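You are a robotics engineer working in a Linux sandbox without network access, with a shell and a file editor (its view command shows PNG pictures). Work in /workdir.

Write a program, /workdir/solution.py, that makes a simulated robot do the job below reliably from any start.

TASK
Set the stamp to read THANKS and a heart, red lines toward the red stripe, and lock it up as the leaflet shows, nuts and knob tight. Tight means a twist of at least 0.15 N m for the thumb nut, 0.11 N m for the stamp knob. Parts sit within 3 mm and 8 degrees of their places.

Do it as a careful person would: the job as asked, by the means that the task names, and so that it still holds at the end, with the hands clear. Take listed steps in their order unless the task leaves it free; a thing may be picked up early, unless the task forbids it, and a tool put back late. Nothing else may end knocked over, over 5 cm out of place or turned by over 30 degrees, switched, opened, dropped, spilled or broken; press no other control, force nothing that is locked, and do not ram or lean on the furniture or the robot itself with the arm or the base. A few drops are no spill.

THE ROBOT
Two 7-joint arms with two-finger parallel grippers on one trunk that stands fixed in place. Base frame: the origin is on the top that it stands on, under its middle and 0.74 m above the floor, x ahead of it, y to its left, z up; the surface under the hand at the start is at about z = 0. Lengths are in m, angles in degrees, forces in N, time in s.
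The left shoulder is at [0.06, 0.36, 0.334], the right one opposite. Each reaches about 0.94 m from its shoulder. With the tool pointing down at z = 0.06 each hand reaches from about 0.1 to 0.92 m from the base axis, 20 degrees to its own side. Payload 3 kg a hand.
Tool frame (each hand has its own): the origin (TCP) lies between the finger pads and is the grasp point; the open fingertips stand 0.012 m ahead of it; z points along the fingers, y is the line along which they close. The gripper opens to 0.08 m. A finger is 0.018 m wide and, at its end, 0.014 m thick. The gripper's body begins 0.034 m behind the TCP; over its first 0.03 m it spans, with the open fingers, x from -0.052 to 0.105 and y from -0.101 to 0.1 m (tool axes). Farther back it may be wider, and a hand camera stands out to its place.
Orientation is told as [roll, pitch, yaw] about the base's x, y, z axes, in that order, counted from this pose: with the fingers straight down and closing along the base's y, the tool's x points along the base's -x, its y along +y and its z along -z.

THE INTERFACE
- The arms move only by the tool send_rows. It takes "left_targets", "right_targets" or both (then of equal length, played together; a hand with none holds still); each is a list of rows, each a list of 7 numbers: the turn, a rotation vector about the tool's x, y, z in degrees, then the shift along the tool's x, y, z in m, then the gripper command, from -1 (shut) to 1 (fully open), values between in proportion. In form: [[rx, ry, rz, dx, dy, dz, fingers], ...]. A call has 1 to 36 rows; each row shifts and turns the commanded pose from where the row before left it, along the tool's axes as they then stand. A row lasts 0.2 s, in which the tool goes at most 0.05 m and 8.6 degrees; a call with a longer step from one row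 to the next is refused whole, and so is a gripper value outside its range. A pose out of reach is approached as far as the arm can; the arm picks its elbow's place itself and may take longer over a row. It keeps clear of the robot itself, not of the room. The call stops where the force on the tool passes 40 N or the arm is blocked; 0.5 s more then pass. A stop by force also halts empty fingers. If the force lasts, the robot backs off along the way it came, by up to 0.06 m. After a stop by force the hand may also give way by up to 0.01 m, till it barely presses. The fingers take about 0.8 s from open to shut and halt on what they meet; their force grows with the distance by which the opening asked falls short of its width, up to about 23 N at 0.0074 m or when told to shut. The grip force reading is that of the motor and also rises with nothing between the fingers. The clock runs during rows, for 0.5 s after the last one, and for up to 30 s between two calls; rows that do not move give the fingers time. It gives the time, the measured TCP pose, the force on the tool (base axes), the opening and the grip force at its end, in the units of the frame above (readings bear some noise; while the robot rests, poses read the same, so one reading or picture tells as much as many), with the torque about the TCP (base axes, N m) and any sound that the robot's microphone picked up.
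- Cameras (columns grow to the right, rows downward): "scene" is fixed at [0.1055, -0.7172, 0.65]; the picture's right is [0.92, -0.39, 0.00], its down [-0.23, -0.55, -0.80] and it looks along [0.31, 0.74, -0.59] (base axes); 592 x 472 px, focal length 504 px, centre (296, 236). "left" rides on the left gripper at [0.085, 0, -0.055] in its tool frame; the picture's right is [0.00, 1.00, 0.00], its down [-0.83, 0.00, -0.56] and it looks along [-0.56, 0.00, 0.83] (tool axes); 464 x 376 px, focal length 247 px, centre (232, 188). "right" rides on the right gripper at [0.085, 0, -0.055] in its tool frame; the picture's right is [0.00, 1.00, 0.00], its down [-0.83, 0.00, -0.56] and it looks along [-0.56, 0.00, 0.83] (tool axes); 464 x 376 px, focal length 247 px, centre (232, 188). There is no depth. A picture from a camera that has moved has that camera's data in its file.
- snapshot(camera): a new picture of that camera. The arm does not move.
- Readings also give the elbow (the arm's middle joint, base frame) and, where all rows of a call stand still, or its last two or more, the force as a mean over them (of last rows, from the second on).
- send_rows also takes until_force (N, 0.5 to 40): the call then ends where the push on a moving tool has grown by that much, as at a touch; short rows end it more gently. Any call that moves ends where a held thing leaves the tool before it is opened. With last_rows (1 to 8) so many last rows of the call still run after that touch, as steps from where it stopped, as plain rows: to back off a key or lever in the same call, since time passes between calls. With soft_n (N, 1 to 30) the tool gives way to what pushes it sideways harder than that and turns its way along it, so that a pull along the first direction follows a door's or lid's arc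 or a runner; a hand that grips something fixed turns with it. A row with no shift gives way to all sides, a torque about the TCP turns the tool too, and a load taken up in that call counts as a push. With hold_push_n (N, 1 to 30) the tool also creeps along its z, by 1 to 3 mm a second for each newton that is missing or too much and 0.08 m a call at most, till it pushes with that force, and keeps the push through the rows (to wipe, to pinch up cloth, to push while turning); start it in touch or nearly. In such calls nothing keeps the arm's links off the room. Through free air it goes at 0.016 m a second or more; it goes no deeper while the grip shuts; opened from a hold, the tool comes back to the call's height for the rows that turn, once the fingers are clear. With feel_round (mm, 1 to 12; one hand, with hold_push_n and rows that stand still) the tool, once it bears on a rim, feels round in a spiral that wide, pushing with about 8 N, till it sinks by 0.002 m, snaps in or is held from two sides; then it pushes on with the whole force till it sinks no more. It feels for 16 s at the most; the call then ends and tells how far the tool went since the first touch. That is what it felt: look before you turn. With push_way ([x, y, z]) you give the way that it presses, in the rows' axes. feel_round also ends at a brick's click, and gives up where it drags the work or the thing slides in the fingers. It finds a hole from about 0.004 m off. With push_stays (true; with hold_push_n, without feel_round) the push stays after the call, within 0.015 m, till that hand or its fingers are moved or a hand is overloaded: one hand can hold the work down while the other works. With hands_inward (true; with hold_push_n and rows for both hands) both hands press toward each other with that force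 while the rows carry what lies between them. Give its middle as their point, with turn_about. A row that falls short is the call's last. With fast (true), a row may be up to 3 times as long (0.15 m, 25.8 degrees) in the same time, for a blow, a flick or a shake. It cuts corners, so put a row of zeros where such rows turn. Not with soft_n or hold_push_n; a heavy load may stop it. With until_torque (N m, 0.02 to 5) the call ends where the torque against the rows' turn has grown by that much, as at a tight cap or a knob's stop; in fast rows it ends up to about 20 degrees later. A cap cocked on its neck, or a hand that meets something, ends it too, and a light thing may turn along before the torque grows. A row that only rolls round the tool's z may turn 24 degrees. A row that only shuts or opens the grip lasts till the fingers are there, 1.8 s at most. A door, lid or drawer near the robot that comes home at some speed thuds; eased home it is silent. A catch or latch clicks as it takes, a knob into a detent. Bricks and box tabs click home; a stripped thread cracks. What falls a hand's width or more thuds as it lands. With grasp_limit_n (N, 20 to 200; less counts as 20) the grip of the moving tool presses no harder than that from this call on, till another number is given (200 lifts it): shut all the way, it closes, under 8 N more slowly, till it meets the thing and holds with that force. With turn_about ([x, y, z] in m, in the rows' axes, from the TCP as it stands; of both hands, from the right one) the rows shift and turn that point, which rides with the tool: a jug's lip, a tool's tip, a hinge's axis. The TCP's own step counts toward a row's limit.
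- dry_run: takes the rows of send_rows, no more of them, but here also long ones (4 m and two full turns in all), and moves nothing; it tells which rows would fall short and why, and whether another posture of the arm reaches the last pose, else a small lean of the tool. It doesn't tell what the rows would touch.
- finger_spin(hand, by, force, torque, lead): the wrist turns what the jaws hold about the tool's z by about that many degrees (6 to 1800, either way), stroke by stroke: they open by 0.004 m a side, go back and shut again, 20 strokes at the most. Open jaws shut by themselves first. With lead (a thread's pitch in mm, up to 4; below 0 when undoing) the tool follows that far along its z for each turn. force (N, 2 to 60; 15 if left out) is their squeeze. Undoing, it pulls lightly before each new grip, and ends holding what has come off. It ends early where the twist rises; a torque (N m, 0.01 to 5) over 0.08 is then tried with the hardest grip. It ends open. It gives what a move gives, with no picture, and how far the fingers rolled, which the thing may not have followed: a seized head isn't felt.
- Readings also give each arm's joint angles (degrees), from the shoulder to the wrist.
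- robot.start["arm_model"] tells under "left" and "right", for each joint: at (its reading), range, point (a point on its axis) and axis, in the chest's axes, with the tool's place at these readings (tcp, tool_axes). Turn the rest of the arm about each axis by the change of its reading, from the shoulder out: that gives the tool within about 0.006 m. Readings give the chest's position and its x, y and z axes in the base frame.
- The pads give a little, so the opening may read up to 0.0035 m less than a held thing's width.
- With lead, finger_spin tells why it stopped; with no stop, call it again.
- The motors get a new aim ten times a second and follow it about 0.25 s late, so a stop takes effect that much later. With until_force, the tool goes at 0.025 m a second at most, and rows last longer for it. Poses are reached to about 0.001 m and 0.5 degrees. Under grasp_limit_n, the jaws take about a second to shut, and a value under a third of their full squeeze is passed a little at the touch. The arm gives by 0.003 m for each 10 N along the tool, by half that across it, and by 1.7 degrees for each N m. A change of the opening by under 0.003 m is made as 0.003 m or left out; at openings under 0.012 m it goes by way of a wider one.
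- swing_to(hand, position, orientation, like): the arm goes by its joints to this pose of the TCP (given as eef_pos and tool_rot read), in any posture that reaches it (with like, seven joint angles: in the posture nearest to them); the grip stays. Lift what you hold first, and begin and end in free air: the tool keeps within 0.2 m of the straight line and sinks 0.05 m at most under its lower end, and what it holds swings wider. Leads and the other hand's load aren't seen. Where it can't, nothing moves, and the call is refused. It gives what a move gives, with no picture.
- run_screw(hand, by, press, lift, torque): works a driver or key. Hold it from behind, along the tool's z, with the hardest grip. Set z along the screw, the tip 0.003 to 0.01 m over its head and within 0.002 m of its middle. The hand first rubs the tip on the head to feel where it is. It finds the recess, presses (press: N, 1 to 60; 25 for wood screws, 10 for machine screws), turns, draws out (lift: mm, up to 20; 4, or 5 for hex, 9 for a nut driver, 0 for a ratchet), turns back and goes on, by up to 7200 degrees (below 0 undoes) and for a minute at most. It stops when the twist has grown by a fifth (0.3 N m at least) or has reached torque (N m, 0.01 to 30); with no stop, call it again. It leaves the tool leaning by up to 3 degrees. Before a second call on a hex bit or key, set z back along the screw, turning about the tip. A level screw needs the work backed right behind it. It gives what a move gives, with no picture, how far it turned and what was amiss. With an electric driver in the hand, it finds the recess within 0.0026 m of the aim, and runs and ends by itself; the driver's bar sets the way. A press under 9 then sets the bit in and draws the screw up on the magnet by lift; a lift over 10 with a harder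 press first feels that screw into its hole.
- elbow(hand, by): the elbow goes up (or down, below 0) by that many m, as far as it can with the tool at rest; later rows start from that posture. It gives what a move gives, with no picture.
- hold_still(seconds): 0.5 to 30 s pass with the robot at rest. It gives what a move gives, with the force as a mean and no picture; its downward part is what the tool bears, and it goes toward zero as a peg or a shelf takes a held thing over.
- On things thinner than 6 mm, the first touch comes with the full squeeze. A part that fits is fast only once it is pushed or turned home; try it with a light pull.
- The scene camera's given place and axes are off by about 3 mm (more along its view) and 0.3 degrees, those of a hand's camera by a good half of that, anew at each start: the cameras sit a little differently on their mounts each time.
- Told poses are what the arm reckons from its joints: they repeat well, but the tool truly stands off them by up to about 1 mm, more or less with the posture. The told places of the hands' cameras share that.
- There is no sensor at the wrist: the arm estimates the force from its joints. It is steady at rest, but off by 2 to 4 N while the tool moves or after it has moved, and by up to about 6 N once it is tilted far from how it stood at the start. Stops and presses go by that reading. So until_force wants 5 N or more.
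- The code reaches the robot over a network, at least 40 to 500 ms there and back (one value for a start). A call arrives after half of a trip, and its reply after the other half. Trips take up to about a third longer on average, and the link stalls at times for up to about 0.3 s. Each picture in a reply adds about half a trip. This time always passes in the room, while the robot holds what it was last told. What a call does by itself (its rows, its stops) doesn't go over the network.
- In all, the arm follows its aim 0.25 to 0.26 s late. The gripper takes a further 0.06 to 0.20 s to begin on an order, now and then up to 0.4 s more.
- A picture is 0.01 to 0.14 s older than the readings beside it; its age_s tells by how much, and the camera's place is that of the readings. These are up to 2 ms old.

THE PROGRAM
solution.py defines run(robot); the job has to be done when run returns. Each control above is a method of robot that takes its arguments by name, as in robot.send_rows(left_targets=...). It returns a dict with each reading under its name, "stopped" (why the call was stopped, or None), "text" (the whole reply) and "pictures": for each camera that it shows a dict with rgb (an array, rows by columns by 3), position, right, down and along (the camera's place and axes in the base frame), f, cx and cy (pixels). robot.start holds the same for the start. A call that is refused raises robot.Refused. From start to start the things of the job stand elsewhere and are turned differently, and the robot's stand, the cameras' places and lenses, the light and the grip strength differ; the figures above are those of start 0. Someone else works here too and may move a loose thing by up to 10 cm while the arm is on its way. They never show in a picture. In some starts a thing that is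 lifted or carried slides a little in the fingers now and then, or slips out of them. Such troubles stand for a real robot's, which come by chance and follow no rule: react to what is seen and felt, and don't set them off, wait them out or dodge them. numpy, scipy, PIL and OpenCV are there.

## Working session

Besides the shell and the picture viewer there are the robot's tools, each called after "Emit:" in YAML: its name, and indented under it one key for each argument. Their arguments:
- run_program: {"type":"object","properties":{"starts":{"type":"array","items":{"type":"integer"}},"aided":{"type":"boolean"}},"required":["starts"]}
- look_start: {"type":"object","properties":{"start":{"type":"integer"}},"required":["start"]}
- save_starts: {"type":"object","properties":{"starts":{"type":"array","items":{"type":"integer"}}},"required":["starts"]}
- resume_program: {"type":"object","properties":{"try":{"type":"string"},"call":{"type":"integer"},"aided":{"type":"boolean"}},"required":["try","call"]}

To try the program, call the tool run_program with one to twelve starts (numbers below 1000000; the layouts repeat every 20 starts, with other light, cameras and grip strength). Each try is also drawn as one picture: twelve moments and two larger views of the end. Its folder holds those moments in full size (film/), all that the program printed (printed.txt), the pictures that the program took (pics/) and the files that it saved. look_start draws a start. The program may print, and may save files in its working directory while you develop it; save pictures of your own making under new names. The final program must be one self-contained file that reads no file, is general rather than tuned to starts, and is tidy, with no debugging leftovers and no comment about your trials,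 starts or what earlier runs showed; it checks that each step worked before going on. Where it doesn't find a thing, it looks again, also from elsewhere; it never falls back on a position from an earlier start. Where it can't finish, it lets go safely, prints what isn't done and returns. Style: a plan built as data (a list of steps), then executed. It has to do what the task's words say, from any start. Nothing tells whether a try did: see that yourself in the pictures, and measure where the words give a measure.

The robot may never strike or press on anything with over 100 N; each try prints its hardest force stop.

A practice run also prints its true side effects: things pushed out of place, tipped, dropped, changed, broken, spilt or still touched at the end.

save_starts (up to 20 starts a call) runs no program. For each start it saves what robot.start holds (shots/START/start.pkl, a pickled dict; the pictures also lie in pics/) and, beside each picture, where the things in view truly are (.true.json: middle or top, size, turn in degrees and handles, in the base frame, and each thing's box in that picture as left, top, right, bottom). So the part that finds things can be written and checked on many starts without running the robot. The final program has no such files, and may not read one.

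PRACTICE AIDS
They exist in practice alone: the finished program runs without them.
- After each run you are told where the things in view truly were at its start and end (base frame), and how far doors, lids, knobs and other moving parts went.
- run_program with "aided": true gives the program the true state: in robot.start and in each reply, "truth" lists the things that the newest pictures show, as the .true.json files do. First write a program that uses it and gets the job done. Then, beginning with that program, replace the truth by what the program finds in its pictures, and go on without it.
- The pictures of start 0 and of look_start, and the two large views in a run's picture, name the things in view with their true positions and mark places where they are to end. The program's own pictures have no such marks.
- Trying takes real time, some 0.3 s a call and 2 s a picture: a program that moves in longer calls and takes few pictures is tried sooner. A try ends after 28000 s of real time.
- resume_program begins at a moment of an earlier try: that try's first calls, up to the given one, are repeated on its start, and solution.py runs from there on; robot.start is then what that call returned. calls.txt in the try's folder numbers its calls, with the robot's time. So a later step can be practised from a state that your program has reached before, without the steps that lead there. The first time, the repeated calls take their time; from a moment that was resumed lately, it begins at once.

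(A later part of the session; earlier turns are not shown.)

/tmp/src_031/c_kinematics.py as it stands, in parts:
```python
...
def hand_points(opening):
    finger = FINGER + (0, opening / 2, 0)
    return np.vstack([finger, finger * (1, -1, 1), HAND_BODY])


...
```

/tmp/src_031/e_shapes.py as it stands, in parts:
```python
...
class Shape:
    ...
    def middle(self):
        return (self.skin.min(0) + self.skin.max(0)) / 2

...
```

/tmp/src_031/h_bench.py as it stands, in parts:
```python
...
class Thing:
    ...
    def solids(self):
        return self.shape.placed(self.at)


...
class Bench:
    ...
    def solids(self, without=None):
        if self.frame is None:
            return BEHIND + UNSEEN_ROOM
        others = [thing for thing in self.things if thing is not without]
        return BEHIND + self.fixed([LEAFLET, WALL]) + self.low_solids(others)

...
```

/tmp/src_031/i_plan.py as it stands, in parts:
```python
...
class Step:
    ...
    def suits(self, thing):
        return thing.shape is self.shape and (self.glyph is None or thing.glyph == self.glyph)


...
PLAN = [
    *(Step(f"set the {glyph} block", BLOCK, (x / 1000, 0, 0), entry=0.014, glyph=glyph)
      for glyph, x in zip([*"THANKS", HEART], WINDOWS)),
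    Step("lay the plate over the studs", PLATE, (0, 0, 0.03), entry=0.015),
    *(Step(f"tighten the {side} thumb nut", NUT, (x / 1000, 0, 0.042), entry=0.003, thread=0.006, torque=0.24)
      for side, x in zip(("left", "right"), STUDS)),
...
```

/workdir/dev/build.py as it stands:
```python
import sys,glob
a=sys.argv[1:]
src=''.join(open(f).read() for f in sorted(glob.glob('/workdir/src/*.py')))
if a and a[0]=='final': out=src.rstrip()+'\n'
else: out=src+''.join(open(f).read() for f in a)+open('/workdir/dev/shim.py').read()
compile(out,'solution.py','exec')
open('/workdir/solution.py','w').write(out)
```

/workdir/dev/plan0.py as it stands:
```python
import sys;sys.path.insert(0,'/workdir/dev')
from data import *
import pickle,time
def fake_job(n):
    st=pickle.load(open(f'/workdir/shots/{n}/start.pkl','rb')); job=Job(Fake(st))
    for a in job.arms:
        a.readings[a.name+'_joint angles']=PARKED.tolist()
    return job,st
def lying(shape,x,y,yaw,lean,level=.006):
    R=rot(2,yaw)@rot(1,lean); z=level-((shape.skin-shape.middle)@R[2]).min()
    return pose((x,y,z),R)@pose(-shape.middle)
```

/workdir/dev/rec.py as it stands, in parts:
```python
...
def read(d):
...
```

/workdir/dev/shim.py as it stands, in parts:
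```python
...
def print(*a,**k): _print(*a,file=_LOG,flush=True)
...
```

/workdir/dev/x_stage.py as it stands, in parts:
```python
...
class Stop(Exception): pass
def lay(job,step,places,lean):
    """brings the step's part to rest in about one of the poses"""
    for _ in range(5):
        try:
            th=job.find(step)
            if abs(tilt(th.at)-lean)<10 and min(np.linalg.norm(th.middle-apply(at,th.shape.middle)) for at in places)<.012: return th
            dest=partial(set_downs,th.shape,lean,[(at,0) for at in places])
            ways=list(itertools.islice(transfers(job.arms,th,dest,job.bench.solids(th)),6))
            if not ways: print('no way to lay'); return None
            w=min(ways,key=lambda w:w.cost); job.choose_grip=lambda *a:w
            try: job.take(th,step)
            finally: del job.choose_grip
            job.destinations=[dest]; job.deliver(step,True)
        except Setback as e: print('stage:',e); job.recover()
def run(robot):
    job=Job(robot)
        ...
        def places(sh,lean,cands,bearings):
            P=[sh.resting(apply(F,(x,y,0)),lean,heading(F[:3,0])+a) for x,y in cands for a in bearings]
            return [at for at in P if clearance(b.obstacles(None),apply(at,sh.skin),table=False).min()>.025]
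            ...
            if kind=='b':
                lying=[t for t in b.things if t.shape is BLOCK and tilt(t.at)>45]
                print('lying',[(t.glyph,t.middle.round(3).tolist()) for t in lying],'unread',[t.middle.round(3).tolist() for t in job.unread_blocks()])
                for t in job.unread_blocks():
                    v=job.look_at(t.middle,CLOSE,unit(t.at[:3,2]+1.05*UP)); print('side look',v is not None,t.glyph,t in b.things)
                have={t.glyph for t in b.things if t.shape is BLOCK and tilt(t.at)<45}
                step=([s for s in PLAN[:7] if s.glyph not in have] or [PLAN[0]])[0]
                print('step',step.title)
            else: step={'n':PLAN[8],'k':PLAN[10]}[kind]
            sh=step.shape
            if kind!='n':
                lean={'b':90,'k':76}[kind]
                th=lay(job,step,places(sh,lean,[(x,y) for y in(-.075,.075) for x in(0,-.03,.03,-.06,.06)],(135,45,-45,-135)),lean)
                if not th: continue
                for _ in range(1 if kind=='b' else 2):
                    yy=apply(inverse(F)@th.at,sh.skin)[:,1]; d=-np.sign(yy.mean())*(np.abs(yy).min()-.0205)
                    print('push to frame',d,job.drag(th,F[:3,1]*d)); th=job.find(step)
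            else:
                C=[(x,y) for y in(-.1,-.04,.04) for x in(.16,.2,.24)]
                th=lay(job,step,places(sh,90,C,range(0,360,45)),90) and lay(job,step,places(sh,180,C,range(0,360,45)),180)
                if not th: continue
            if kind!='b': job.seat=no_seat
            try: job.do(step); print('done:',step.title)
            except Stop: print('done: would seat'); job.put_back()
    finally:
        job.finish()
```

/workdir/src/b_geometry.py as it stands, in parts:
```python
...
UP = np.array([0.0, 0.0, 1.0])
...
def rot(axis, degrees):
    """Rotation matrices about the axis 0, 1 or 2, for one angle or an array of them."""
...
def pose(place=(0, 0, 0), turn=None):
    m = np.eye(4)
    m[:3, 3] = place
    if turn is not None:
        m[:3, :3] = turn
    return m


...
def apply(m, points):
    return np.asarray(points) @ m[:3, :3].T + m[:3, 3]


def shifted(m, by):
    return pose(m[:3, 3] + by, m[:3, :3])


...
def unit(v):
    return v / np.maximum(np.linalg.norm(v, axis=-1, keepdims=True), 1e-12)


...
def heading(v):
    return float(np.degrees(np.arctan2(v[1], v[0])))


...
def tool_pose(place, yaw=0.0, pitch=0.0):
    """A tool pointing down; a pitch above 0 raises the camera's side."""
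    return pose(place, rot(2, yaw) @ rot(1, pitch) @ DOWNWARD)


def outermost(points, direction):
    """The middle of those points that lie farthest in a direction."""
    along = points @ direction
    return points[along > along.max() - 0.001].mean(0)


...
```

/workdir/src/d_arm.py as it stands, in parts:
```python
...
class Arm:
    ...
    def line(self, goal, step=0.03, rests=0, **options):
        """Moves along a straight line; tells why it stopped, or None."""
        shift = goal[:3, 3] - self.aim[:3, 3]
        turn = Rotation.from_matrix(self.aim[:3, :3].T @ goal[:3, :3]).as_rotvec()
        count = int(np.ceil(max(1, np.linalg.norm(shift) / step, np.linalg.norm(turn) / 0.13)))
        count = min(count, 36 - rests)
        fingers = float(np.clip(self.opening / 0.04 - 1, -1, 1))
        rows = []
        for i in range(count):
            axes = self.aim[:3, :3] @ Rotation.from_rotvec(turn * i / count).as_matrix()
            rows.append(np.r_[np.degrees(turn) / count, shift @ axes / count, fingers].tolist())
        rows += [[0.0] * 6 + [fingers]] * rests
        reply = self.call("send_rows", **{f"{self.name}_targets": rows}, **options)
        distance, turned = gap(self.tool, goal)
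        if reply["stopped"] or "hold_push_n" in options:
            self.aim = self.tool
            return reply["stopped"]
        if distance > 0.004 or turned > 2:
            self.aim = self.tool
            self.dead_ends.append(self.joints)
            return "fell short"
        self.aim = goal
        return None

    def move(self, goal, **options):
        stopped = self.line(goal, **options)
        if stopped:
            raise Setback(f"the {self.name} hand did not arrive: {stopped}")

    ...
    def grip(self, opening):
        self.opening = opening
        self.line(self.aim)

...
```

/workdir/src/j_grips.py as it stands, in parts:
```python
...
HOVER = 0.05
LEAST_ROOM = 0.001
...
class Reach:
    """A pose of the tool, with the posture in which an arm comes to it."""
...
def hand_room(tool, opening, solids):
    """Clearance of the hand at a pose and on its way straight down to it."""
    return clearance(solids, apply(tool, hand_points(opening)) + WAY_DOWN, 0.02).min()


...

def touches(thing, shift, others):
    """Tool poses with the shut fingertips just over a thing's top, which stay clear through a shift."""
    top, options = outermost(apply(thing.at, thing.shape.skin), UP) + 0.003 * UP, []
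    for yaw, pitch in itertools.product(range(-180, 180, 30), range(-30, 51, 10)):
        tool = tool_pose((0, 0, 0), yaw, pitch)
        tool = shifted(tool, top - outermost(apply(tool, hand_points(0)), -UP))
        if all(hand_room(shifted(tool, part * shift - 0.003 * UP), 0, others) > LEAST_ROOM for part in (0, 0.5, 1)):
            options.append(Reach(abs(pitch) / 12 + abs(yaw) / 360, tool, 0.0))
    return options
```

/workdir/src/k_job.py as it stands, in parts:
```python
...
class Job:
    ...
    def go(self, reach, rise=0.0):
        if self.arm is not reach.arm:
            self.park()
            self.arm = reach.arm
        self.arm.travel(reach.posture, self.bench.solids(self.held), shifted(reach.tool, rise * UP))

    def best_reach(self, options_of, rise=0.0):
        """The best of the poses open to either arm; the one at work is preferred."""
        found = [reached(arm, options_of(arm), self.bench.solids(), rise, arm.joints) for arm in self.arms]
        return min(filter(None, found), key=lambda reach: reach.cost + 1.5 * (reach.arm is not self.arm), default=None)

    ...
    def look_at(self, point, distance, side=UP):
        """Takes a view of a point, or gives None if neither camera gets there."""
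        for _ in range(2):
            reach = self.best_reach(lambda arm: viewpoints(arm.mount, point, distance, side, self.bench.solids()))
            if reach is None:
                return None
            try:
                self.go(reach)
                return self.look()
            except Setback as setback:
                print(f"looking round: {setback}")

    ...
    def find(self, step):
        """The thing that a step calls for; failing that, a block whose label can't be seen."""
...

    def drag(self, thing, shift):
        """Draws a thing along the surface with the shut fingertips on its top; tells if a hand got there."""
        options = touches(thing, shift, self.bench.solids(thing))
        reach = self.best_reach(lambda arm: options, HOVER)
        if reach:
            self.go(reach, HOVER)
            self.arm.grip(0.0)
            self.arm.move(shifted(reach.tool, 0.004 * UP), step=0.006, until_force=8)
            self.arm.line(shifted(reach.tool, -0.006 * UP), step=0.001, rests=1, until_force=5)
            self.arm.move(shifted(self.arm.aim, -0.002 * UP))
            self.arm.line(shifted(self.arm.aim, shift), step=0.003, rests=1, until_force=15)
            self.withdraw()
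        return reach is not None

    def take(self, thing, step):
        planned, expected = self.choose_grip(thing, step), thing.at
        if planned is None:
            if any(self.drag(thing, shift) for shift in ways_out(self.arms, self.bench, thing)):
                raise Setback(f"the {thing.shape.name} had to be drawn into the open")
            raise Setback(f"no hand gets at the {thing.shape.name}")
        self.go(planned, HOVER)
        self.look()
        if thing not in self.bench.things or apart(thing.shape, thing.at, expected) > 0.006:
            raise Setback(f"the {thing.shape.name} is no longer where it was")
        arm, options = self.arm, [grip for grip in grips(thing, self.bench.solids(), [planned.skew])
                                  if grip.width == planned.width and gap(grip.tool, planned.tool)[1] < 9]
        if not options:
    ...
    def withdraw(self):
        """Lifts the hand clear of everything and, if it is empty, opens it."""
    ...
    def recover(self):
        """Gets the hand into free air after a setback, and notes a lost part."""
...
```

```bash
cd /workdir && for s in 81 93 96; do echo "== $s"; grep -A14 "^> drag" runs/037_start$s/log.txt | grep -v -E "swing_to|snapshot|^< look|elbow" | sed -E "s/ J\[[^]]*\]//; s/send_rows/rows/" | cut -c1-250; done
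```

```text
== 81
> drag knob 
  #84 rows l t172 [0.2805,-0.0614,0.106] [0.2,0.3,0.1] F[1.4,1.1,-0.4] w0.0  
  #85 rows l t175 [0.28,-0.0614,0.0597] [0.2,0.3,0.1] F[0.4,0.6,1.7] w0.0 {'until_force': 8} 
  #86 rows l t178 [0.2807,-0.0619,0.0525] [0.2,0.3,0.1] F[0.7,0.7,1.4] w0.0 {'until_force': 5} ["stopped in row 12 (left hand): the force on the tool changed by as much as was asked; the commanded pose now lies on the row's line, as far along as t"]
  #87 rows l t178 [0.2809,-0.0623,0.0522] [0.1,0.2,0.1] F[1.2,1.1,5.9] w0.0  
  #88 rows l t182 [0.3181,-0.0616,0.0498] [0.2,0.3,0.1] F[0.3,1.3,1.0] w0.0 {'until_force': 15} 
  #89 rows l t183 [0.3179,-0.0615,0.0824] [0.2,0.3,0.1] F[0.3,0.5,-0.6] w0.0  
  #90 rows l t185 [0.318,-0.0616,0.0824] [0.2,0.3,0.1] F[0.3,0.4,-0.7] w0.0799  
push to frame 0.037276438505422935 True
< find cpu1.2 knob@[0.28,-0.046,0.022]t76| stamp knob err(tool) [ 0.2  0.  -0.7] tilt 76.0/76 yaw -52.5/106.0
> drag knob 
  #94 rows l t191 [0.2866,-0.0544,0.1059] [0.0,0.1,-0.1] F[2.0,1.0,1.9] w0.0  
  #95 rows l t193 [0.286,-0.054,0.0598] [0.0,0.1,-0.1] F[1.6,0.4,1.5] w0.0 {'until_force': 8} 
  #96 rows l t196 [0.2865,-0.0551,0.0524] [-0.1,0.0,-0.1] F[0.6,0.5,5.4] w0.0 {'until_force': 5} 
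  #97 rows l t197 [0.2871,-0.0556,0.0522] [-0.2,-0.1,-0.1] F[1.2,0.1,10.8] w0.0  
Traceback (most recent call last):
  File "solution.py", line 2102, in run
    try: _run(_Spy(robot))
         ~~~~^^^^^^^^^^^^^
  File "solution.py", line 2057, in run
    print('push to frame',d,job.drag(th,F[:3,1]*d)); th=job.find(step)
                            ~~~~~~~~^^^^^^^^^^^^^^
== 93
> drag knob 
  #82 rows l t165 [0.2891,-0.0721,0.1059] [-0.1,0.1,0.1] F[0.1,0.1,1.7] w0.0  
  #83 rows l t167 [0.2893,-0.072,0.0597] [-0.1,0.1,0.1] F[0.1,-1.1,0.8] w0.0 {'until_force': 8} 
  #84 rows l t170 [0.2896,-0.0723,0.0519] [-0.1,0.1,0.1] F[-0.4,-1.0,1.5] w0.0 {'until_force': 5} ["stopped in row 12 (left hand): the force on the tool changed by as much as was asked; the commanded pose now lies on the row's line, as far along as t
  #85 rows l t171 [0.2901,-0.0728,0.0519] [-0.2,0.0,0.1] F[0.1,-0.8,5.6] w0.0  
  #86 rows l t174 [0.3164,-0.0726,0.0502] [-0.1,0.1,0.1] F[0.1,-0.5,2.9] w0.0 {'until_force': 15} 
  #87 rows l t175 [0.317,-0.072,0.082] [-0.1,0.1,0.1] F[0.8,0.0,0.6] w0.0  
  #88 rows l t177 [0.3169,-0.0721,0.0817] [-0.1,0.1,0.1] F[0.8,0.0,0.5] w0.0799  
push to frame 0.027341991284780282 True
< find cpu1.3 knob@[0.287,-0.054,0.022]t76| stamp knob err(tool) [ 0.4  0.2 -0.6] tilt 76.0/74 yaw -40.0/58.0
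> drag knob 
  #92 rows l t183 [0.2945,-0.0602,0.1059] [0.0,0.1,0.2] F[0.4,-0.2,0.5] w0.0  
  #93 rows l t186 [0.2945,-0.0609,0.0601] [0.0,0.1,0.2] F[0.2,0.6,0.4] w0.0 {'until_force': 8} 
  #94 rows l t189 [0.2954,-0.0608,0.0519] [0.0,0.1,0.2] F[0.5,0.7,0.3] w0.0 {'until_force': 5} ["stopped in row 12 (left hand): the force on the tool changed by as much as was asked; the commanded pose now lies on the row's line, as far along as t"]
  #95 rows l t190 [0.2959,-0.0613,0.0518] [-0.1,0.1,0.2] F[0.7,0.6,4.4] w0.0  
  #96 rows l t192 [0.3172,-0.0608,0.0509] [0.0,0.2,0.2] F[0.2,-0.2,3.5] w0.0 {'until_force': 15} 
  #97 rows l t193 [0.3168,-0.0607,0.0809] [0.0,0.1,0.2] F[-0.1,-1.0,0.6] w0.0  
  #98 rows l t195 [0.317,-0.0607,0.0809] [0.0,0.1,0.2] F[-0.2,-1.1,0.6] w0.0796  
push to frame 0.021651119006357755 True
< find cpu1.3 knob@[0.277,-0.057,0.022]t76| stamp knob err(tool) [ 0.8  0.7 -0.4] tilt 76.0/74 yaw -58.2/65.0
> do tighten the knob
== 96
> drag block 
  #54 rows l t126 [0.3222,0.0375,0.0893] [-0.2,0.0,0.1] F[-0.7,-0.5,-0.3] w0.0  
  #55 rows l t128 [0.322,0.0376,0.0424] [-0.2,0.0,0.1] F[-0.9,-0.8,-1.1] w0.0 {'until_force': 8} 
  #56 rows l t131 [0.3215,0.0377,0.0363] [-0.2,0.0,0.1] F[-1.7,-0.9,0.4] w0.0 {'until_force': 5} ["stopped in row 10 (left hand): the force on the tool changed by as much as was asked; the commanded pose now lies on the row's line, as far along as t"
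  #57 rows l t131 [0.3215,0.0377,0.0362] [-0.2,0.0,0.1] F[-2.8,0.2,5.4] w0.0  
  #58 rows l t133 [0.3282,0.0384,0.0368] [-0.2,0.2,0.2] F[-0.6,-1.5,-0.3] w0.0 {'until_force': 15} ['stops so far: 1, the hardest at 40 N', 'stopped in row 4 (left hand): the force on the tool passed its limit at 40 N (the readings are from after the
  #59 rows l t135 [0.3276,0.0382,0.0811] [-0.3,0.1,0.2] F[-0.5,0.1,-0.4] w0.0  ['stops so far: 1, the hardest at 40 N']
  #60 rows l t136 [0.3276,0.0382,0.081] [-0.2,0.1,0.2] F[-0.3,-0.5,-0.6] w0.0798  ['stops so far: 1, the hardest at 40 N']
push to frame 0.03968226171577857 True
< find cpu0.8 T@[0.329,0.042,0.015]t90| letter t block err(tool) [1.1 0.4 0.5] tilt 90.0/90 yaw 83.8/45.0
> do set the T block
--
> drag knob 
  #161 rows l t320 [0.3195,-0.0238,0.1059] [-0.1,-0.1,0.1] F[-0.9,-0.1,-1.8] w0.0  ['stops so far: 1, the hardest at 40 N']
  #162 rows l t322 [0.3194,-0.0241,0.06] [-0.2,-0.1,0.1] F[-0.2,0.2,0.1] w0.0 {'until_force': 8} ['stops so far: 1, the hardest at 40 N']
  #163 rows l t325 [0.3197,-0.0243,0.0524] [-0.2,-0.1,0.1] F[-1.1,-0.9,1.0] w0.0 {'until_force': 5} ['stops so far: 1, the hardest at 40 N', "stopped in row 12 (left hand): the force on the tool changed by as much as was asked; the commanded pose now
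  #164 rows l t326 [0.3199,-0.0248,0.0522] [-0.2,-0.1,0.1] F[-1.5,-0.3,5.1] w0.0  ['stops so far: 1, the hardest at 40 N']
  #165 rows l t329 [0.3523,-0.0236,0.0503] [-0.2,-0.1,0.1] F[-1.0,-1.0,-0.1] w0.0 {'until_force': 15} ['stops so far: 1, the hardest at 40 N']
  #166 rows l t330 [0.3521,-0.024,0.0819] [-0.2,-0.1,0.1] F[-1.0,-0.5,0.2] w0.0  ['stops so far: 1, the hardest at 40 N']
  #167 rows l t332 [0.3521,-0.024,0.0817] [-0.1,-0.1,0.1] F[-1.1,-0.4,0.2] w0.0798  ['stops so far: 1, the hardest at 40 N']
push to frame 0.03250220274149963 True
< find cpu0.7 knob@[0.333,-0.023,0.022]t76| stamp knob err(tool) [ 0.7 -0.2 -0.4] tilt 76.0/75 yaw -128.4/171.0
> drag knob 
  #171 rows l t338 [0.3282,-0.0313,0.1062] [0.0,0.0,0.2] F[-1.1,-0.2,-1.3] w0.0  ['stops so far: 1, the hardest at 40 N']
  #172 rows l t340 [0.3283,-0.0311,0.0593] [0.0,0.1,0.2] F[-0.9,-0.5,1.0] w0.0 {'until_force': 8} ['stops so far: 1, the hardest at 40 N']
  #173 rows l t343 [0.3284,-0.0322,0.0524] [-0.1,0.0,0.2] F[-0.9,-0.5,5.1] w0.0 {'until_force': 5} ['stops so far: 1, the hardest at 40 N']
  #174 rows l t344 [0.3281,-0.0319,0.0524] [-0.1,0.0,0.2] F[-1.4,-0.3,9.3] w0.0  ['stops so far: 1, the hardest at 40 N']
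Traceback (most recent call last):
  File "solution.py", line 2102, in run
    try: _run(_Spy(robot))
         ~~~~^^^^^^^^^^^^^
  File "solution.py", line 2057, in run
    print('push to frame',d,job.drag(th,F[:3,1]*d)); th=job.find(step)
                            ~~~~~~~~^^^^^^^^^^^^^^
```

```bash
cd /workdir && cat dev/t_mc2.py; cat dev/t_mc.py | head -80; grep -n "def outermost" -A8 src/b_geometry.py; grep -n "def hand_points" -B22 -A16 src/c_kinematics.py; grep -n "def clearance" -A14 src/b_geometry.py; ls -la /tmp/*.pkl 2>/dev/null | tail
```

```text
"""t_mc2.py SEED COUNT: only whether some arm reaches some grip"""
import sys;sys.path.insert(0,'/workdir/dev')
from t_mc import *
for seed in range(int(sys.argv[1]),int(sys.argv[1])+int(sys.argv[2])):
    c=case(seed)
    if not c: continue
    job,th,step,desc=c; S=job.bench.solids()
    ok=any(reached(a,[g],S,HOVER) for sk in [(0,),(-15,15),(-30,30)] for g in grips(th,S,sk) for a in job.arms)
    print(desc,'ok' if ok else 'FAIL',flush=True)
"""t_mc.py SEED COUNT [shapes]: parts displaced as by a drop or by someone; prints those that the planner can't place"""
import sys;sys.path.insert(0,'/workdir/dev')
from t_plan3 import *
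import glob
@cache
def full_layout(n):
    T={}
    for s in [n]+list(range(100+n,200,20)):
        for f in glob.glob(f'/workdir/shots/{s}/pics/*.true.json'):
            for t in json.load(open(f))['things']:
                if any(k in t['name'] for k in('block','nut','knob','plate','frame')): T[(t['name'],round(t['centre'][0]*50),round(t['centre'][1]*50))]=t
    return list(T.values())
def scene(n,i,rng):
    job,st=fake_job(n); b=job.bench; L=full_layout(n)
    b.frame=pose((*[t for t in L if 'frame' in t['name']][0]['centre'][:2],.006),rot(2,-90))
    T=[]
    for t in L:
        nm=t['name']
        if 'frame' in nm: continue
        sh=BLOCK if 'block' in nm else NUT if 'nut' in nm else KNOB if 'knob' in nm else PLATE
        lean=min(sh.tilts,key=lambda a:abs(a-t['tilt'])) if sh is not PLATE else 0
        at=sh.resting(np.r_[t['centre'][:2],max(0,t['foot_top_z'][0])],lean,t['yaw'])
        g=None if sh is not BLOCK else HEART if 'heart' in nm else nm.split()[1].upper()
        T.append(Thing(sh,at,.001,g,1.0))
    b.things=T
    def pick(step):
        home=apply(b.frame,step.place)
        return min((t for t in T if t.is_loose and step.suits(t)),key=lambda t:np.linalg.norm(t.middle-home))
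    for step in PLAN[:i]:
        t=pick(step); t.at=shifted(b.frame@pose(step.place),-step.thread*UP); t.is_loose=False
    return job,pick(PLAN[i])
P={BLOCK:(.3,.65,.05),NUT:(.45,.1,.2,.25),KNOB:(.2,.7,.1),PLATE:(1,)}
def case(seed,only=None):
    rng=np.random.default_rng(seed); n=int(rng.integers(20))
    i=int(rng.integers(11)) if not only else int(rng.choice({'b':range(7),'p':[7],'n':[8,9],'k':[10]}[rng.choice(list(only))]))
    job,th=scene(n,i,rng); b=job.bench; sh=th.shape; kind=rng.choice(['drop','move','way'],p=(.4,.35,.25)); m0=th.middle
    for _ in range(500):
        lean=rng.choice(sh.tilts,p=P[sh]) if kind!='move' else min(sh.tilts,key=lambda a:abs(a-tilt(th.at)))
        if kind=='drop': p=m0[:2]+rng.normal(0,.02,2)
        elif kind=='move': p=m0[:2]+rot(2,rng.uniform(0,360))[:2,0]*rng.uniform(.02,.1)
        else: p=m0[:2]+rng.uniform()*(apply(b.frame,PLAN[i].place)-m0)[:2]+rng.normal(0,.015,2)
        level=floor(b.fixed([BOARD]),np.r_[p,0][None])[0]
        at=sh.resting(np.r_[p,level],lean,rng.uniform(0,360))
        if clearance(b.solids(th)+b.plinths,shifted(pose(apply(at,sh.middle)),(0,0,0))[None,:3,3],table=False).min()>0 and clearance(b.solids(th)+b.plinths,apply(at,sh.skin)+.0005*UP,table=False).min()>0: break
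    else: return None
    th.at=at
    return job,th,PLAN[i],f"{seed} L{n} s{i} {sh.name} {kind} t{lean} fr{(apply(inverse(b.frame),th.middle)*1000).round()[:2]} base{th.middle.round(3)} gap{1000*clearance(b.obstacles(th),apply(at,sh.skin),table=False).min():.0f}"
if __name__=='__main__':
    a=sys.argv[1]
    seeds=map(int,a.split(',')) if ',' in a else range(int(a),int(a)+int(sys.argv[2]))
    for seed in seeds:
        c=case(seed,sys.argv[3] if len(sys.argv)>3 else None)
        if c: print(c[3],simulate(*c[:3]),flush=True)
81:def outermost(points, direction):
82-    """The middle of those points that lie farthest in a direction."""
83-    along = points @ direction
84-    return points[along > along.max() - 0.001].mean(0)
85-
86-
87-def lattice(low, high, step):
88-    """Points on the faces of a box."""
89-    axes = [np.linspace(a, b, max(2, int(np.ceil((b - a) / step)) + 1)) for a, b in zip(low, high)]
11-    lattice((-0.025, -0.101, -0.045), (0.025, 0.101, -0.034), 0.013),
12-    lattice((-0.052, -0.101, -0.11), (0.034, 0.101, -0.045), 0.022),
13-    lattice((0.03, -0.008, -0.075), (0.07, 0.008, -0.055), 0.02),
14-    lattice((0.068, -0.016, -0.08), (0.102, 0.016, -0.05), 0.016)])
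15-FINGER = np.vstack([
16-    lattice((-0.009, 0.0, -0.008), (0.009, 0.014, FINGER_TIP), 0.005),
17-    lattice((-0.01, 0.004, -0.022), (0.01, 0.02, -0.012), 0.01),
18-    lattice((-0.011, 0.008, -0.034), (0.011, 0.027, -0.026), 0.01)])
19-# Balls that cover the links: (link, x, y, z, radius); link 0 is the foot, 5 the hand.
20-BALLS = np.array(
21-    [(0, 0, 0, z, r) for z, r in ((-0.29, 0.095), (-0.2, 0.07), (-0.1, 0.07), (0, 0.085))]
22-    + [(1, 0, 0, 0.11, 0.06), (1, 0, 0, 0.21, 0.06), (1, 0.0825, 0, 0.316, 0.085)]
23-    + [(2, -0.0825, 0, z, 0.06) for z in (0.1, 0.19)]
24-    + [(3, 0, 0, -0.09, 0.06), (3, 0, 0, 0, 0.075)]
25-    + [(4, -0.088, 0, z, r) for z, r in ((-0.035, 0.064), (0.01, 0.058), (0.065, 0.052))]
26-    + [(5, 0, y, -0.072, 0.036) for y in (-0.075, -0.0375, 0, 0.0375, 0.075)]
27-    + [(5, 0.087, 0, -0.06, 0.024)])
28-LINK_OF, RADII, WRIST_BALL = BALLS[:, 0].astype(int), BALLS[:, 4], 10
29-MAST = box((-60, -60, 0), (60, 60, 1000))
30-PLINTH = turned([(98, 0), (98, 155)])
31-
32-
33:def hand_points(opening):
34-    finger = FINGER + (0, opening / 2, 0)
35-    return np.vstack([finger, finger * (1, -1, 1), HAND_BODY])
36-
37-
38-class Chain:
39-    """Forward and inverse kinematics of one arm, in the joint angles that it reads."""
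40-
41-    def __init__(self, model, chest):
42-        self.shoulder = np.array(model["point"][0]) + chest
43-        self.plinth = PLINTH.moved(pose(self.shoulder * (1, 1, 0)))
44-        self.low, self.high = np.array(model["range"]).T
45-        self.high[3], self.low[4], self.high[4] = MOST_FOLDED, -MOST_ROLLED, MOST_ROLLED
46-        side = np.sign(model["axis"][0][2])
47-        self.signs = np.array([side, 1, side, 1, side, 1, side])
48-
49-    def frames(self, joints):
136:def clearance(solids, points, reach=0.05, table=True):
137-    """Distance of points from the solids and the table's plane; exact where under the reach."""
138-    flat = points.reshape(-1, 3)
139-    nearest = flat[:, 2].copy() if table else np.full(len(flat), reach)
140-    low, high = flat.min(0, initial=9) - reach, flat.max(0, initial=-9) + reach
141-    for solid in solids:
142-        middle, extent = solid.at[:3, 3], solid.extent
143-        if (middle + extent > low).all() and (middle - extent < high).all():
144-            nearest = np.minimum(nearest, solid.distance(flat))
145-    return nearest.reshape(points.shape[:-1])
146-
147-
148-def floor(solids, points, grow=0.0):
149-    """The height of the solids' tops under some points, with their outlines grown a little."""
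150-    heights = np.zeros(len(points))
-rw-r--r-- 1 agent agent  1899905 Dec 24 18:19 /tmp/state_019_start9_134.pkl
-rw-r--r-- 1 agent agent  1900295 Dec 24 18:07 /tmp/state_021_start44_79.pkl
-rw-r--r-- 1 agent agent  1900297 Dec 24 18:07 /tmp/state_021_start44_83.pkl
-rw-r--r-- 1 agent agent  1900321 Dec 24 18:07 /tmp/state_021_start48_256.pkl
-rw-r--r-- 1 agent agent  1900141 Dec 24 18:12 /tmp/state_021_start48_80.pkl
-rw-r--r-- 1 agent agent  1900300 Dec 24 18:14 /tmp/state_021_start55_282.pkl
-rw-r--r-- 1 agent agent  1900713 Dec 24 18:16 /tmp/state_021_start58_333.pkl
-rw-r--r-- 1 agent agent  1900075 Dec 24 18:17 /tmp/state_021_start59_127.pkl
-rw-r--r-- 1 agent agent  1900333 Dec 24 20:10 /tmp/state_028_start49_130.pkl
-rw-r--r-- 1 agent agent  2672070 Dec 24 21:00 /tmp/swings.pkl
```

```bash
cd /workdir && cp -r src /tmp/src_037 && cat dev/t_plan3.py | head -70; ls -la /tmp/*.txt /tmp/*.log 2>/dev/null | tail -20; grep -l FAIL /tmp/*.txt /tmp/*.log /tmp/*.out 2>/dev/null
```

```text
import sys;sys.path.insert(0,'/workdir/dev')
from plan0 import *
import json
def layout(n):
    T={}
    for c in('scene','left','right'):
        for t in json.load(open(f'/workdir/shots/{n}/pics/000_{c}.true.json'))['things']: T[(t['name'],tuple(t['centre']))]=t
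    return list(T.values())
def simulate(job,thing,step):
    """plays the transfers without physics"""
    out=''
    for k in range(6):
        t=time.time()
        g=job.choose_grip(thing,step)
        if g is None:
            for sh in ways_out(job.arms,job.bench,thing):
                o=touches(thing,sh,job.bench.solids(thing)); r=job.best_reach(lambda a:o,HOVER)
                if r: break
            else: return out+' FAIL'
            thing.at=shifted(thing.at,sh); out+=f" drag{r.arm.name[0]}{angle(r.tool[:3,2],-UP):.0f}{(sh[:2]*1000).round()}({time.time()-t:.0f}s)"; continue
        hold=pinched(thing,g.tool,g.width); sol=job.bench.solids(thing)
        for d in job.destinations:
            r=reached(g.arm,d(hold,g.opening),sol,HOVER,g.posture)
            if r: break
        thing.at=r.tool@hold; out+=f" {g.arm.name[0]}{angle(g.tool[:3,2],-UP):.0f}>{angle(r.tool[:3,2],-UP):.0f}(t{tilt(thing.at):.0f},{time.time()-t:.0f}s)"
        if r.is_seat: return out
        thing.at=shifted(thing.at,-.001*UP)
    return out+' LOOP'
if __name__=='__main__':
  rng=np.random.default_rng(int(sys.argv[1]))
  for n in map(int,sys.argv[3:]):
    job,st=fake_job(n); b=job.bench; L=layout(n); fr=[t for t in L if 'frame' in t['name']]
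    if not fr: continue
    b.frame=pose((*fr[0]['centre'][:2],.006),rot(2,-90))
    base=[Thing(BLOCK,BLOCK.resting(np.r_[t['centre'][:2],.006],0,t['yaw'])) for t in L if 'block' in t['name']]
    for kind in sys.argv[2].split(','):
        shape,step={'b':(BLOCK,PLAN[rng.integers(7)]),'n':(NUT,PLAN[8]),'k':(KNOB,PLAN[10])}[kind[0]]
        while True:
            at=shape.resting(apply(b.frame,(rng.uniform(-.35,.35),rng.uniform(-.17,.11),0)),int(kind[1:]),rng.uniform(0,360))
            b.things=list(base if shape is BLOCK else base[:2])
            if clearance(b.obstacles(None),apply(at,shape.skin),table=False).min()>.005: break
        th=Thing(shape,at,glyph=step.glyph,sharpness=1); b.things.append(th); p=apply(inverse(b.frame),th.middle)
        print(n,kind,p[:2].round(2),simulate(job,th,step),flush=True)
-rw-r--r-- 1 agent agent   367 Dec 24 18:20 /tmp/a.txt
-rw-r--r-- 1 agent agent   414 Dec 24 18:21 /tmp/b.txt
-rw-r--r-- 1 agent agent   773 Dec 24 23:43 /tmp/mc_a.txt
-rw-r--r-- 1 agent agent   649 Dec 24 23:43 /tmp/mc_b.txt
-rw-r--r-- 1 agent agent 11458 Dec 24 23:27 /tmp/mc_c.txt
/tmp/b.txt
/tmp/mc_c.txt
```

```bash
cd /workdir && grep FAIL /tmp/mc_c.txt; cat /tmp/mc_a.txt /tmp/mc_b.txt; python3 - <<'E'
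import sys; sys.path.insert(0,'dev')
from ed import *
s=open('src/j_grips.py').read()
a=s.index('def touches(')
s=s[:a]+'''def pushes(thing, shift, others):
    """Tool poses with the shut fingertips low behind a thing, from which they stay clear through a shift."""
    backs = np.arange(0.01, 0.07, 0.002)[:, None] * -unit(shift)
    heights, options = apply(thing.at, thing.shape.skin)[:, 2], []
    levels = np.linspace(heights.min() + 0.003, heights.max() - 0.005, 3)
    for yaw, pitch, level in itertools.product(range(0, 360, 45), range(-30, 51, 10), levels):
        tool = tool_pose(thing.middle, heading(shift) + yaw, pitch)
        tips = outermost(apply(tool, hand_points(0)), -UP)
        tool = shifted(tool, np.r_[thing.middle[:2], level] - tips)
        behind = (shifted(tool, back) for back in backs)
        start = next((start for start in behind if hand_room(start, 0, thing.solids) > 0.0025), None)
        if start is not None and all(hand_room(shifted(start, part * shift), 0, others) > LEAST_ROOM
                                     for part in np.linspace(0, 1, 5)):
            options.append(Reach(abs(pitch) / 12 + yaw % 90 / 45 + 150 * level, start, 0.0))
    return options
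'''
open('src/j_grips.py','w').write(s)
s=open('src/k_job.py').read()
a=s.index('    def drag('); b=s.index('    def take(')
s=s[:a]+'''    def push(self, thing, shift):
        """Pushes a thing along the surface with the shut fingertips; tells if a hand got there."""
        options = pushes(thing, shift, self.bench.solids(thing))
        reach = self.best_reach(lambda arm: options, HOVER)
        if reach:
            reach.arm.grip(0.0)
            self.go(reach, HOVER)
            self.arm.move(reach.tool, step=0.003, rests=1, until_force=8)
            self.arm.line(shifted(reach.tool, shift), step=0.002, rests=1, until_force=8)
            self.arm.line(shifted(self.arm.aim, -0.003 * unit(shift)))
            self.withdraw()
        return reach is not None

'''+s[b:]
s=s.replace("any(self.drag(thing, shift)","any(self.push(thing, shift)").replace("had to be drawn into the open","had to be pushed into the open")
open('src/k_job.py','w').write(s)
for f in ('dev/t_plan3.py',):
    s=open(f).read().replace('touches(','pushes(').replace(' drag',' push'); open(f,'w').write(s)
s=open('dev/x_log.py').read().replace("'drag'","'push'"); open('dev/x_log.py','w').write(s)
s=open('dev/x_stage.py').read().replace("job.drag","job.push"); open('dev/x_stage.py','w').write(s)
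E
head -12 dev/plan0.py
```

```text
4076 L3 s2 block way t90 fr[-38. -41.] base[ 0.312 -0.002  0.015] gap5  FAIL
4106 L9 s8 nut way t180 fr[-26. -36.] base[0.367 0.136 0.012] gap4  FAIL
10011 L14 s5 block way t90 fr[-26. -40.] base[0.363 0.086 0.015] gap3  dragl0[-30.   0.](36s) l30>60(t0,3s) r0>0(t0,1s)
10222 L15 s10 knob way t76 fr[115. -38.] base[ 0.315 -0.155  0.022] gap1  dragl0[-15. -26.](20s) l35>41(t0,2s) l0>0(t0,2s)
10321 L15 s5 block drop t90 fr[ 62. -42.] base[ 0.311 -0.102  0.015] gap5  dragl0[-26.  15.](33s) l0>0(t90,19s) r30>60(t0,3s) l0>0(t0,1s)
10336 L6 s1 block way t90 fr[-46. -38.] base[0.315 0.006 0.015] gap1  dragl0[-30.   0.](28s) r30>60(t0,2s) l0>0(t0,0s)
10710 L17 s0 block drop t90 fr[-124.  124.] base[0.477 0.134 0.015] gap1  dragl10[-60.   0.](14s) l0>0(t90,52s) r50>40(t0,1s) l0>0(t0,1s)
4076 L3 s2 block way t90 fr[-38. -41.] base[ 0.312 -0.002  0.015] gap5  dragr0[-30.   0.](28s) l0>0(t90,20s) l30>60(t0,1s) l0>0(t0,1s)
10724 L8 s2 block drop t90 fr[-306. -175.] base[0.228 0.416 0.015] gap42  dragr40[26. 15.](58s) l45>45(t90,35s) l35>55(t0,2s) r0>0(t0,1s)
20073 L14 s1 block way t90 fr[ -8. -39.] base[0.364 0.068 0.015] gap2  dragl0[-30. -52.](25s) l0>0(t90,10s) r30>60(t0,1s) l0>0(t0,0s)
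20135 L6 s1 block drop t90 fr[-406.  -77.] base[0.276 0.366 0.009] gap50  dragl50[60.  0.](40s) r0>0(t90,31s) l50>40(t0,1s) r0>0(t0,0s)
20437 L5 s10 knob way t76 fr[ 49. -43.] base[ 0.36  -0.039  0.022] gap5  dragr0[-30.   0.](28s) r15>61(t0,2s) l0>0(t0,3s)
20582 L18 s0 block way t90 fr[28. 44.] base[ 0.447 -0.018  0.015] gap8  dragr0[30.  0.](23s) l30>60(t0,2s) l0>0(t0,1s)
import sys;sys.path.insert(0,'/workdir/dev')
from data import *
import pickle,time
def fake_job(n):
    st=pickle.load(open(f'/workdir/shots/{n}/start.pkl','rb')); job=Job(Fake(st))
    for a in job.arms:
        a.readings[a.name+'_joint angles']=PARKED.tolist()
    return job,st
def lying(shape,x,y,yaw,lean,level=.006):
    R=rot(2,yaw)@rot(1,lean); z=level-((shape.skin-shape.middle)@R[2]).min()
    return pose((x,y,z),R)@pose(-shape.middle)
```

```bash
cd /workdir && export OMP_NUM_THREADS=1; python3 dev/build.py dev/x_log.py dev/x_stage.py; (timeout 560 python3 dev/t_mc.py 10011,10222,10321,10336,10710,4076 > /tmp/mc_a.txt 2>&1 &) ; timeout 560 python3 dev/t_mc.py 10724,20073,20135,20437,20582,4106 > /tmp/mc_b.txt 2>&1; sleep 5; cat /tmp/mc_a.txt /tmp/mc_b.txt
```

```text
10011 L14 s5 block way t90 fr[-26. -40.] base[0.363 0.086 0.015] gap3  pushl30[-30. -52.](53s) l30>60(t0,3s) r0>0(t0,1s)
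10222 L15 s10 knob way t76 fr[115. -38.] base[ 0.315 -0.155  0.022] gap1  pushr30[-15. -26.](26s) l35>41(t0,2s) l0>0(t0,2s)
10321 L15 s5 block drop t90 fr[ 62. -42.] base[ 0.311 -0.102  0.015] gap5  pushr20[-30.  52.](51s) l0>0(t90,19s) r30>60(t0,3s) r0>0(t0,1s)
10336 L6 s1 block way t90 fr[-46. -38.] base[0.315 0.006 0.015] gap1  pushr30[-30.  52.](58s) r0>0(t90,25s) l30>60(t0,3s) l0>0(t0,1s)
10710 L17 s0 block drop t90 fr[-124.  124.] base[0.477 0.134 0.015] gap1  FAIL
4076 L3 s2 block way t90 fr[-38. -41.] base[ 0.312 -0.002  0.015] gap5  pushl40[-15. -26.](54s) r30>60(t0,3s) l0>0(t0,1s)
10724 L8 s2 block drop t90 fr[-306. -175.] base[0.228 0.416 0.015] gap42  pushr30[15. 26.](76s) l45>45(t90,45s) l35>55(t0,2s) r0>0(t0,1s)
20073 L14 s1 block way t90 fr[ -8. -39.] base[0.364 0.068 0.015] gap2  pushr30[-30. -52.](30s) l0>0(t90,11s) r30>60(t0,1s) l0>0(t0,1s)
20135 L6 s1 block drop t90 fr[-406.  -77.] base[0.276 0.366 0.009] gap50  pushr30[60.  0.](52s) r0>0(t90,38s) l50>40(t0,1s) r0>0(t0,1s)
20437 L5 s10 knob way t76 fr[ 49. -43.] base[ 0.36  -0.039  0.022] gap5  pushr30[-30.   0.](37s) r15>61(t0,3s) l0>0(t0,3s)
20582 L18 s0 block way t90 fr[28. 44.] base[ 0.447 -0.018  0.015] gap8  pushr30[30.  0.](30s) l30>60(t0,2s) l0>0(t0,1s)
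```

```bash
cd /workdir && cat /tmp/mc_b.txt | tail -1; python3 - <<'E'
s=open('dev/x_stage.py').read()
s=s.replace("            dest=partial(set_downs,th.shape,lean,[(at,0) for at in places])\n","""            dest=partial(set_downs,th.shape,lean,[(at,0) for at in places])
            if lean==180:
                def dest(hold,opening,d0=dest):
                    out=[]
                    for o in d0(hold,opening):
                        c=apply(o.tool@hold,th.shape.middle)
                        out+=[replace(o,tool=pose(c,rot(2,a))@pose(-c)@o.tool) for a in range(0,360,30)]
                    return out
""")
s=s.replace("places(sh,180,C,range(0,360,45))","places(sh,180,C,[0])")
a=s.index("                lying=["); b=s.index("            else: step={'n'")
s=s[:a]+"""                step=min(PLAN[:7],key=lambda s:min([np.linalg.norm(t.middle-F[:3,3]) for t in b.things if s.suits(t)],default=9))
                print('step',step.title)
"""+s[b:]
s=s.replace("                    print('push to frame',d,job.push(th,F[:3,1]*d)); th=job.find(step)\n","""                    try: print('push to frame',d,job.push(th,F[:3,1]*d))
                    except Setback as e: print('stage:',e); job.recover()
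                    th=job.find(step)
""")
s=s.replace("for _ in range(1 if kind=='b' else 2):","for _ in range(2):")
s=s.replace("                    try: print('push to","                    if abs(d)<.004: break\n                    try: print('push to")
open('dev/x_stage.py','w').write(s)
E
python3 dev/build.py dev/x_log.py dev/x_stage.py
```

```text
20582 L18 s0 block way t90 fr[28. 44.] base[ 0.447 -0.018  0.015] gap8  pushr30[30.  0.](30s) l30>60(t0,2s) l0>0(t0,1s)
```

Emit:
run_program:
  starts: [96,89,90]
  aided: true

```text
start 96: the program ran to its end; ended at 654 s after 309 calls; force stops 0; side effects: none; picture: runs/038_start96/film.png
truly, at the start (base frame, m): letter k block middle [0.227, 0.279, 0.021], turned -120.0 degrees; heart block middle [0.442, 0.404, 0.015], turned -107.0 degrees; letter a block middle [0.33, 0.118, 0.021], turned 111.0 degrees; letter s block middle [0.269, 0.329, 0.021], turned -84.0 degrees; letter t block middle [0.394, 0.17, 0.021], turned -9.0 degrees; letter n block middle [0.316, 0.176, 0.021], turned 147.0 degrees; letter h block middle [0.248, 0.222, 0.021], turned -45.0 degrees; locking plate middle [0.409, -0.29, 0.014], turned -70.0 degrees; thumb nut middle [0.514, -0.28, 0.013], turned 157.0 degrees; thumb nut middle [0.353, -0.079, 0.013], turned 168.0 degrees; stamp knob middle [0.328, -0.305, 0.028], turned -90.0 degrees; stamp leaflet middle [0.643, 0.01, 0.133], turned -90.0 degrees; letter e block middle [0.458, 0.191, 0.021], turned -90.0 degrees; stamp frame middle [0.403, 0.01, 0.029], turned -90.0 degrees; letter r block middle [0.318, 0.315, 0.021], turned 0.0 degrees; stamp parts board middle [0.373, 0.01, 0.008], turned -90.0 degrees
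truly, at the end (base frame, m): letter k block middle [0.227, 0.279, 0.021], turned -120.0 degrees; heart block middle [0.442, 0.404, 0.015], turned -107.0 degrees; letter a block middle [0.403, 0.031, 0.021], turned -90.0 degrees; letter s block middle [0.269, 0.329, 0.021], turned -84.0 degrees; letter t block middle [0.394, 0.17, 0.021], turned -9.0 degrees; letter n block middle [0.316, 0.176, 0.021], turned 147.0 degrees; letter h block middle [0.248, 0.222, 0.021], turned -45.0 degrees; locking plate middle [0.409, -0.29, 0.014], turned -70.0 degrees; thumb nut middle [0.514, -0.28, 0.013], turned 157.0 degrees; thumb nut middle [0.303, -0.228, 0.017], turned 0.0 degrees; stamp knob middle [0.292, -0.039, 0.028], turned 39.0 degrees; teal stitched napkin middle [0.336, 0.602, 0.001], its own corners [[0.468, 0.48, 0.001], [0.459, 0.724, 0.002], [0.213, 0.718, 0.001], [0.221, 0.474, 0.003]], 100% lying open; letter r block middle [0.318, 0.315, 0.021], turned 0.0 degrees

start 89: the program ran to its end; ended at 505 s after 214 calls; force stops 0; side effects: none; picture: runs/038_start89/film.png
truly, at the start (base frame, m): letter k block middle [0.368, 0.518, 0.009], turned 33.0 degrees; heart block middle [0.333, 0.528, 0.009], turned 130.0 degrees; letter a block middle [0.461, 0.426, 0.021], turned 47.0 degrees; letter s block middle [0.454, 0.5, 0.015], turned -144.0 degrees; letter t block middle [0.477, 0.176, 0.021], turned -77.0 degrees; letter n block middle [0.258, 0.163, 0.021], turned 51.0 degrees; letter h block middle [0.27, 0.037, 0.021], turned -11.0 degrees; locking plate middle [0.323, -0.126, 0.014], turned -4.0 degrees; thumb nut middle [0.328, 0.005, 0.013], turned -118.0 degrees; thumb nut middle [0.377, -0.275, 0.01],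 turned -53.0 degrees; stamp knob middle [0.507, -0.208, 0.021], turned -137.0 degrees; letter e block middle [0.458, 0.291, 0.021], turned -90.0 degrees; stamp leaflet middle [0.643, 0.11, 0.133], turned -90.0 degrees; letter r block middle [0.318, 0.415, 0.021], turned 0.0 degrees; stamp frame middle [0.403, 0.11, 0.029], turned -90.0 degrees; stamp parts board middle [0.373, 0.11, 0.008], turned -90.0 degrees
truly, at the end (base frame, m): letter k block middle [0.368, 0.518, 0.009], turned 33.0 degrees; heart block middle [0.333, 0.528, 0.009], turned 130.0 degrees; letter a block middle [0.461, 0.426, 0.021], turned 47.0 degrees; letter s block middle [0.454, 0.5, 0.015], turned -144.0 degrees; letter t block middle [0.477, 0.176, 0.021], turned -77.0 degrees; letter n block middle [0.258, 0.163, 0.021], turned 51.0 degrees; letter h block middle [0.27, 0.037, 0.021], turned -11.0 degrees; locking plate middle [0.323, -0.126, 0.014], turned -4.0 degrees; thumb nut middle [0.364, -0.047, 0.017], turned -136.0 degrees; thumb nut middle [0.303, -0.05, 0.017], turned 45.0 degrees; stamp knob middle [0.294, 0.26, 0.028], turned 9.0 degrees; teal stitched napkin middle [0.336, 0.702, 0.001], its own corners [[0.468, 0.58, 0.001], [0.459, 0.824, 0.002], [0.213, 0.818, 0.001], [0.221, 0.574, 0.003]], 100% lying open; letter r block middle [0.318, 0.415, 0.021], turned 0.0 degrees

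start 90: the program ran to its end; ended at 318 s after 140 calls; force stops 0; side effects: none; picture: runs/038_start90/film.png
truly, at the start (base frame, m): letter k block middle [0.378, 0.271, 0.021], turned 69.0 degrees; heart block middle [0.331, 0.17, 0.021], turned 63.0 degrees; letter a block middle [0.283, 0.241, 0.021], turned -60.0 degrees; letter s block middle [0.308, 0.12, 0.021], turned 146.0 degrees; letter t block middle [0.5, 0.04, 0.021], turned 160.0 degrees; letter n block middle [0.276, 0.301, 0.021], turned 10.0 degrees; letter h block middle [0.385, 0.382, 0.021], turned 162.0 degrees; locking plate middle [0.448, -0.235, 0.024], turned -90.0 degrees; thumb nut middle [0.325, -0.158, 0.013], turned -119.0 degrees; thumb nut middle [0.422, -0.368, 0.013], turned 7.0 degrees; stamp knob middle [0.358, -0.228, 0.021], turned 67.0 degrees; letter e block middle [0.458, 0.191, 0.021], turned -90.0 degrees; stamp leaflet middle [0.644, 0.025, 0.133], turned -90.0 degrees; letter r block middle [0.318, 0.315, 0.021], turned 0.0 degrees; stamp frame middle [0.403, 0.01, 0.029], turned -90.0 degrees; stamp parts board middle [0.373, 0.01, 0.008], turned -90.0 degrees
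truly, at the end (base frame, m): letter k block middle [0.378, 0.271, 0.021], turned 69.0 degrees; heart block middle [0.331, 0.17, 0.021], turned 63.0 degrees; letter a block middle [0.283, 0.241, 0.021], turned -60.0 degrees; letter s block middle [0.308, 0.12, 0.021], turned 146.0 degrees; letter t block middle [0.5, 0.04, 0.021], turned 160.0 degrees; letter n block middle [0.276, 0.301, 0.021], turned 10.0 degrees; letter h block middle [0.385, 0.382, 0.021], turned 162.0 degrees; locking plate middle [0.448, -0.235, 0.024], turned -90.0 degrees; thumb nut middle [0.325, -0.158, 0.013], turned -119.0 degrees; thumb nut middle [0.422, -0.368, 0.013], turned 7.0 degrees; stamp knob middle [0.293, 0.001, 0.028], turned -68.0 degrees; teal stitched napkin middle [0.336, 0.602, 0.001], its own corners [[0.468, 0.48, 0.001], [0.459, 0.724, 0.002], [0.213, 0.718, 0.001], [0.221, 0.474, 0.003]], 100% lying open; letter r block middle [0.318, 0.315, 0.021], turned 0.0 degrees
```

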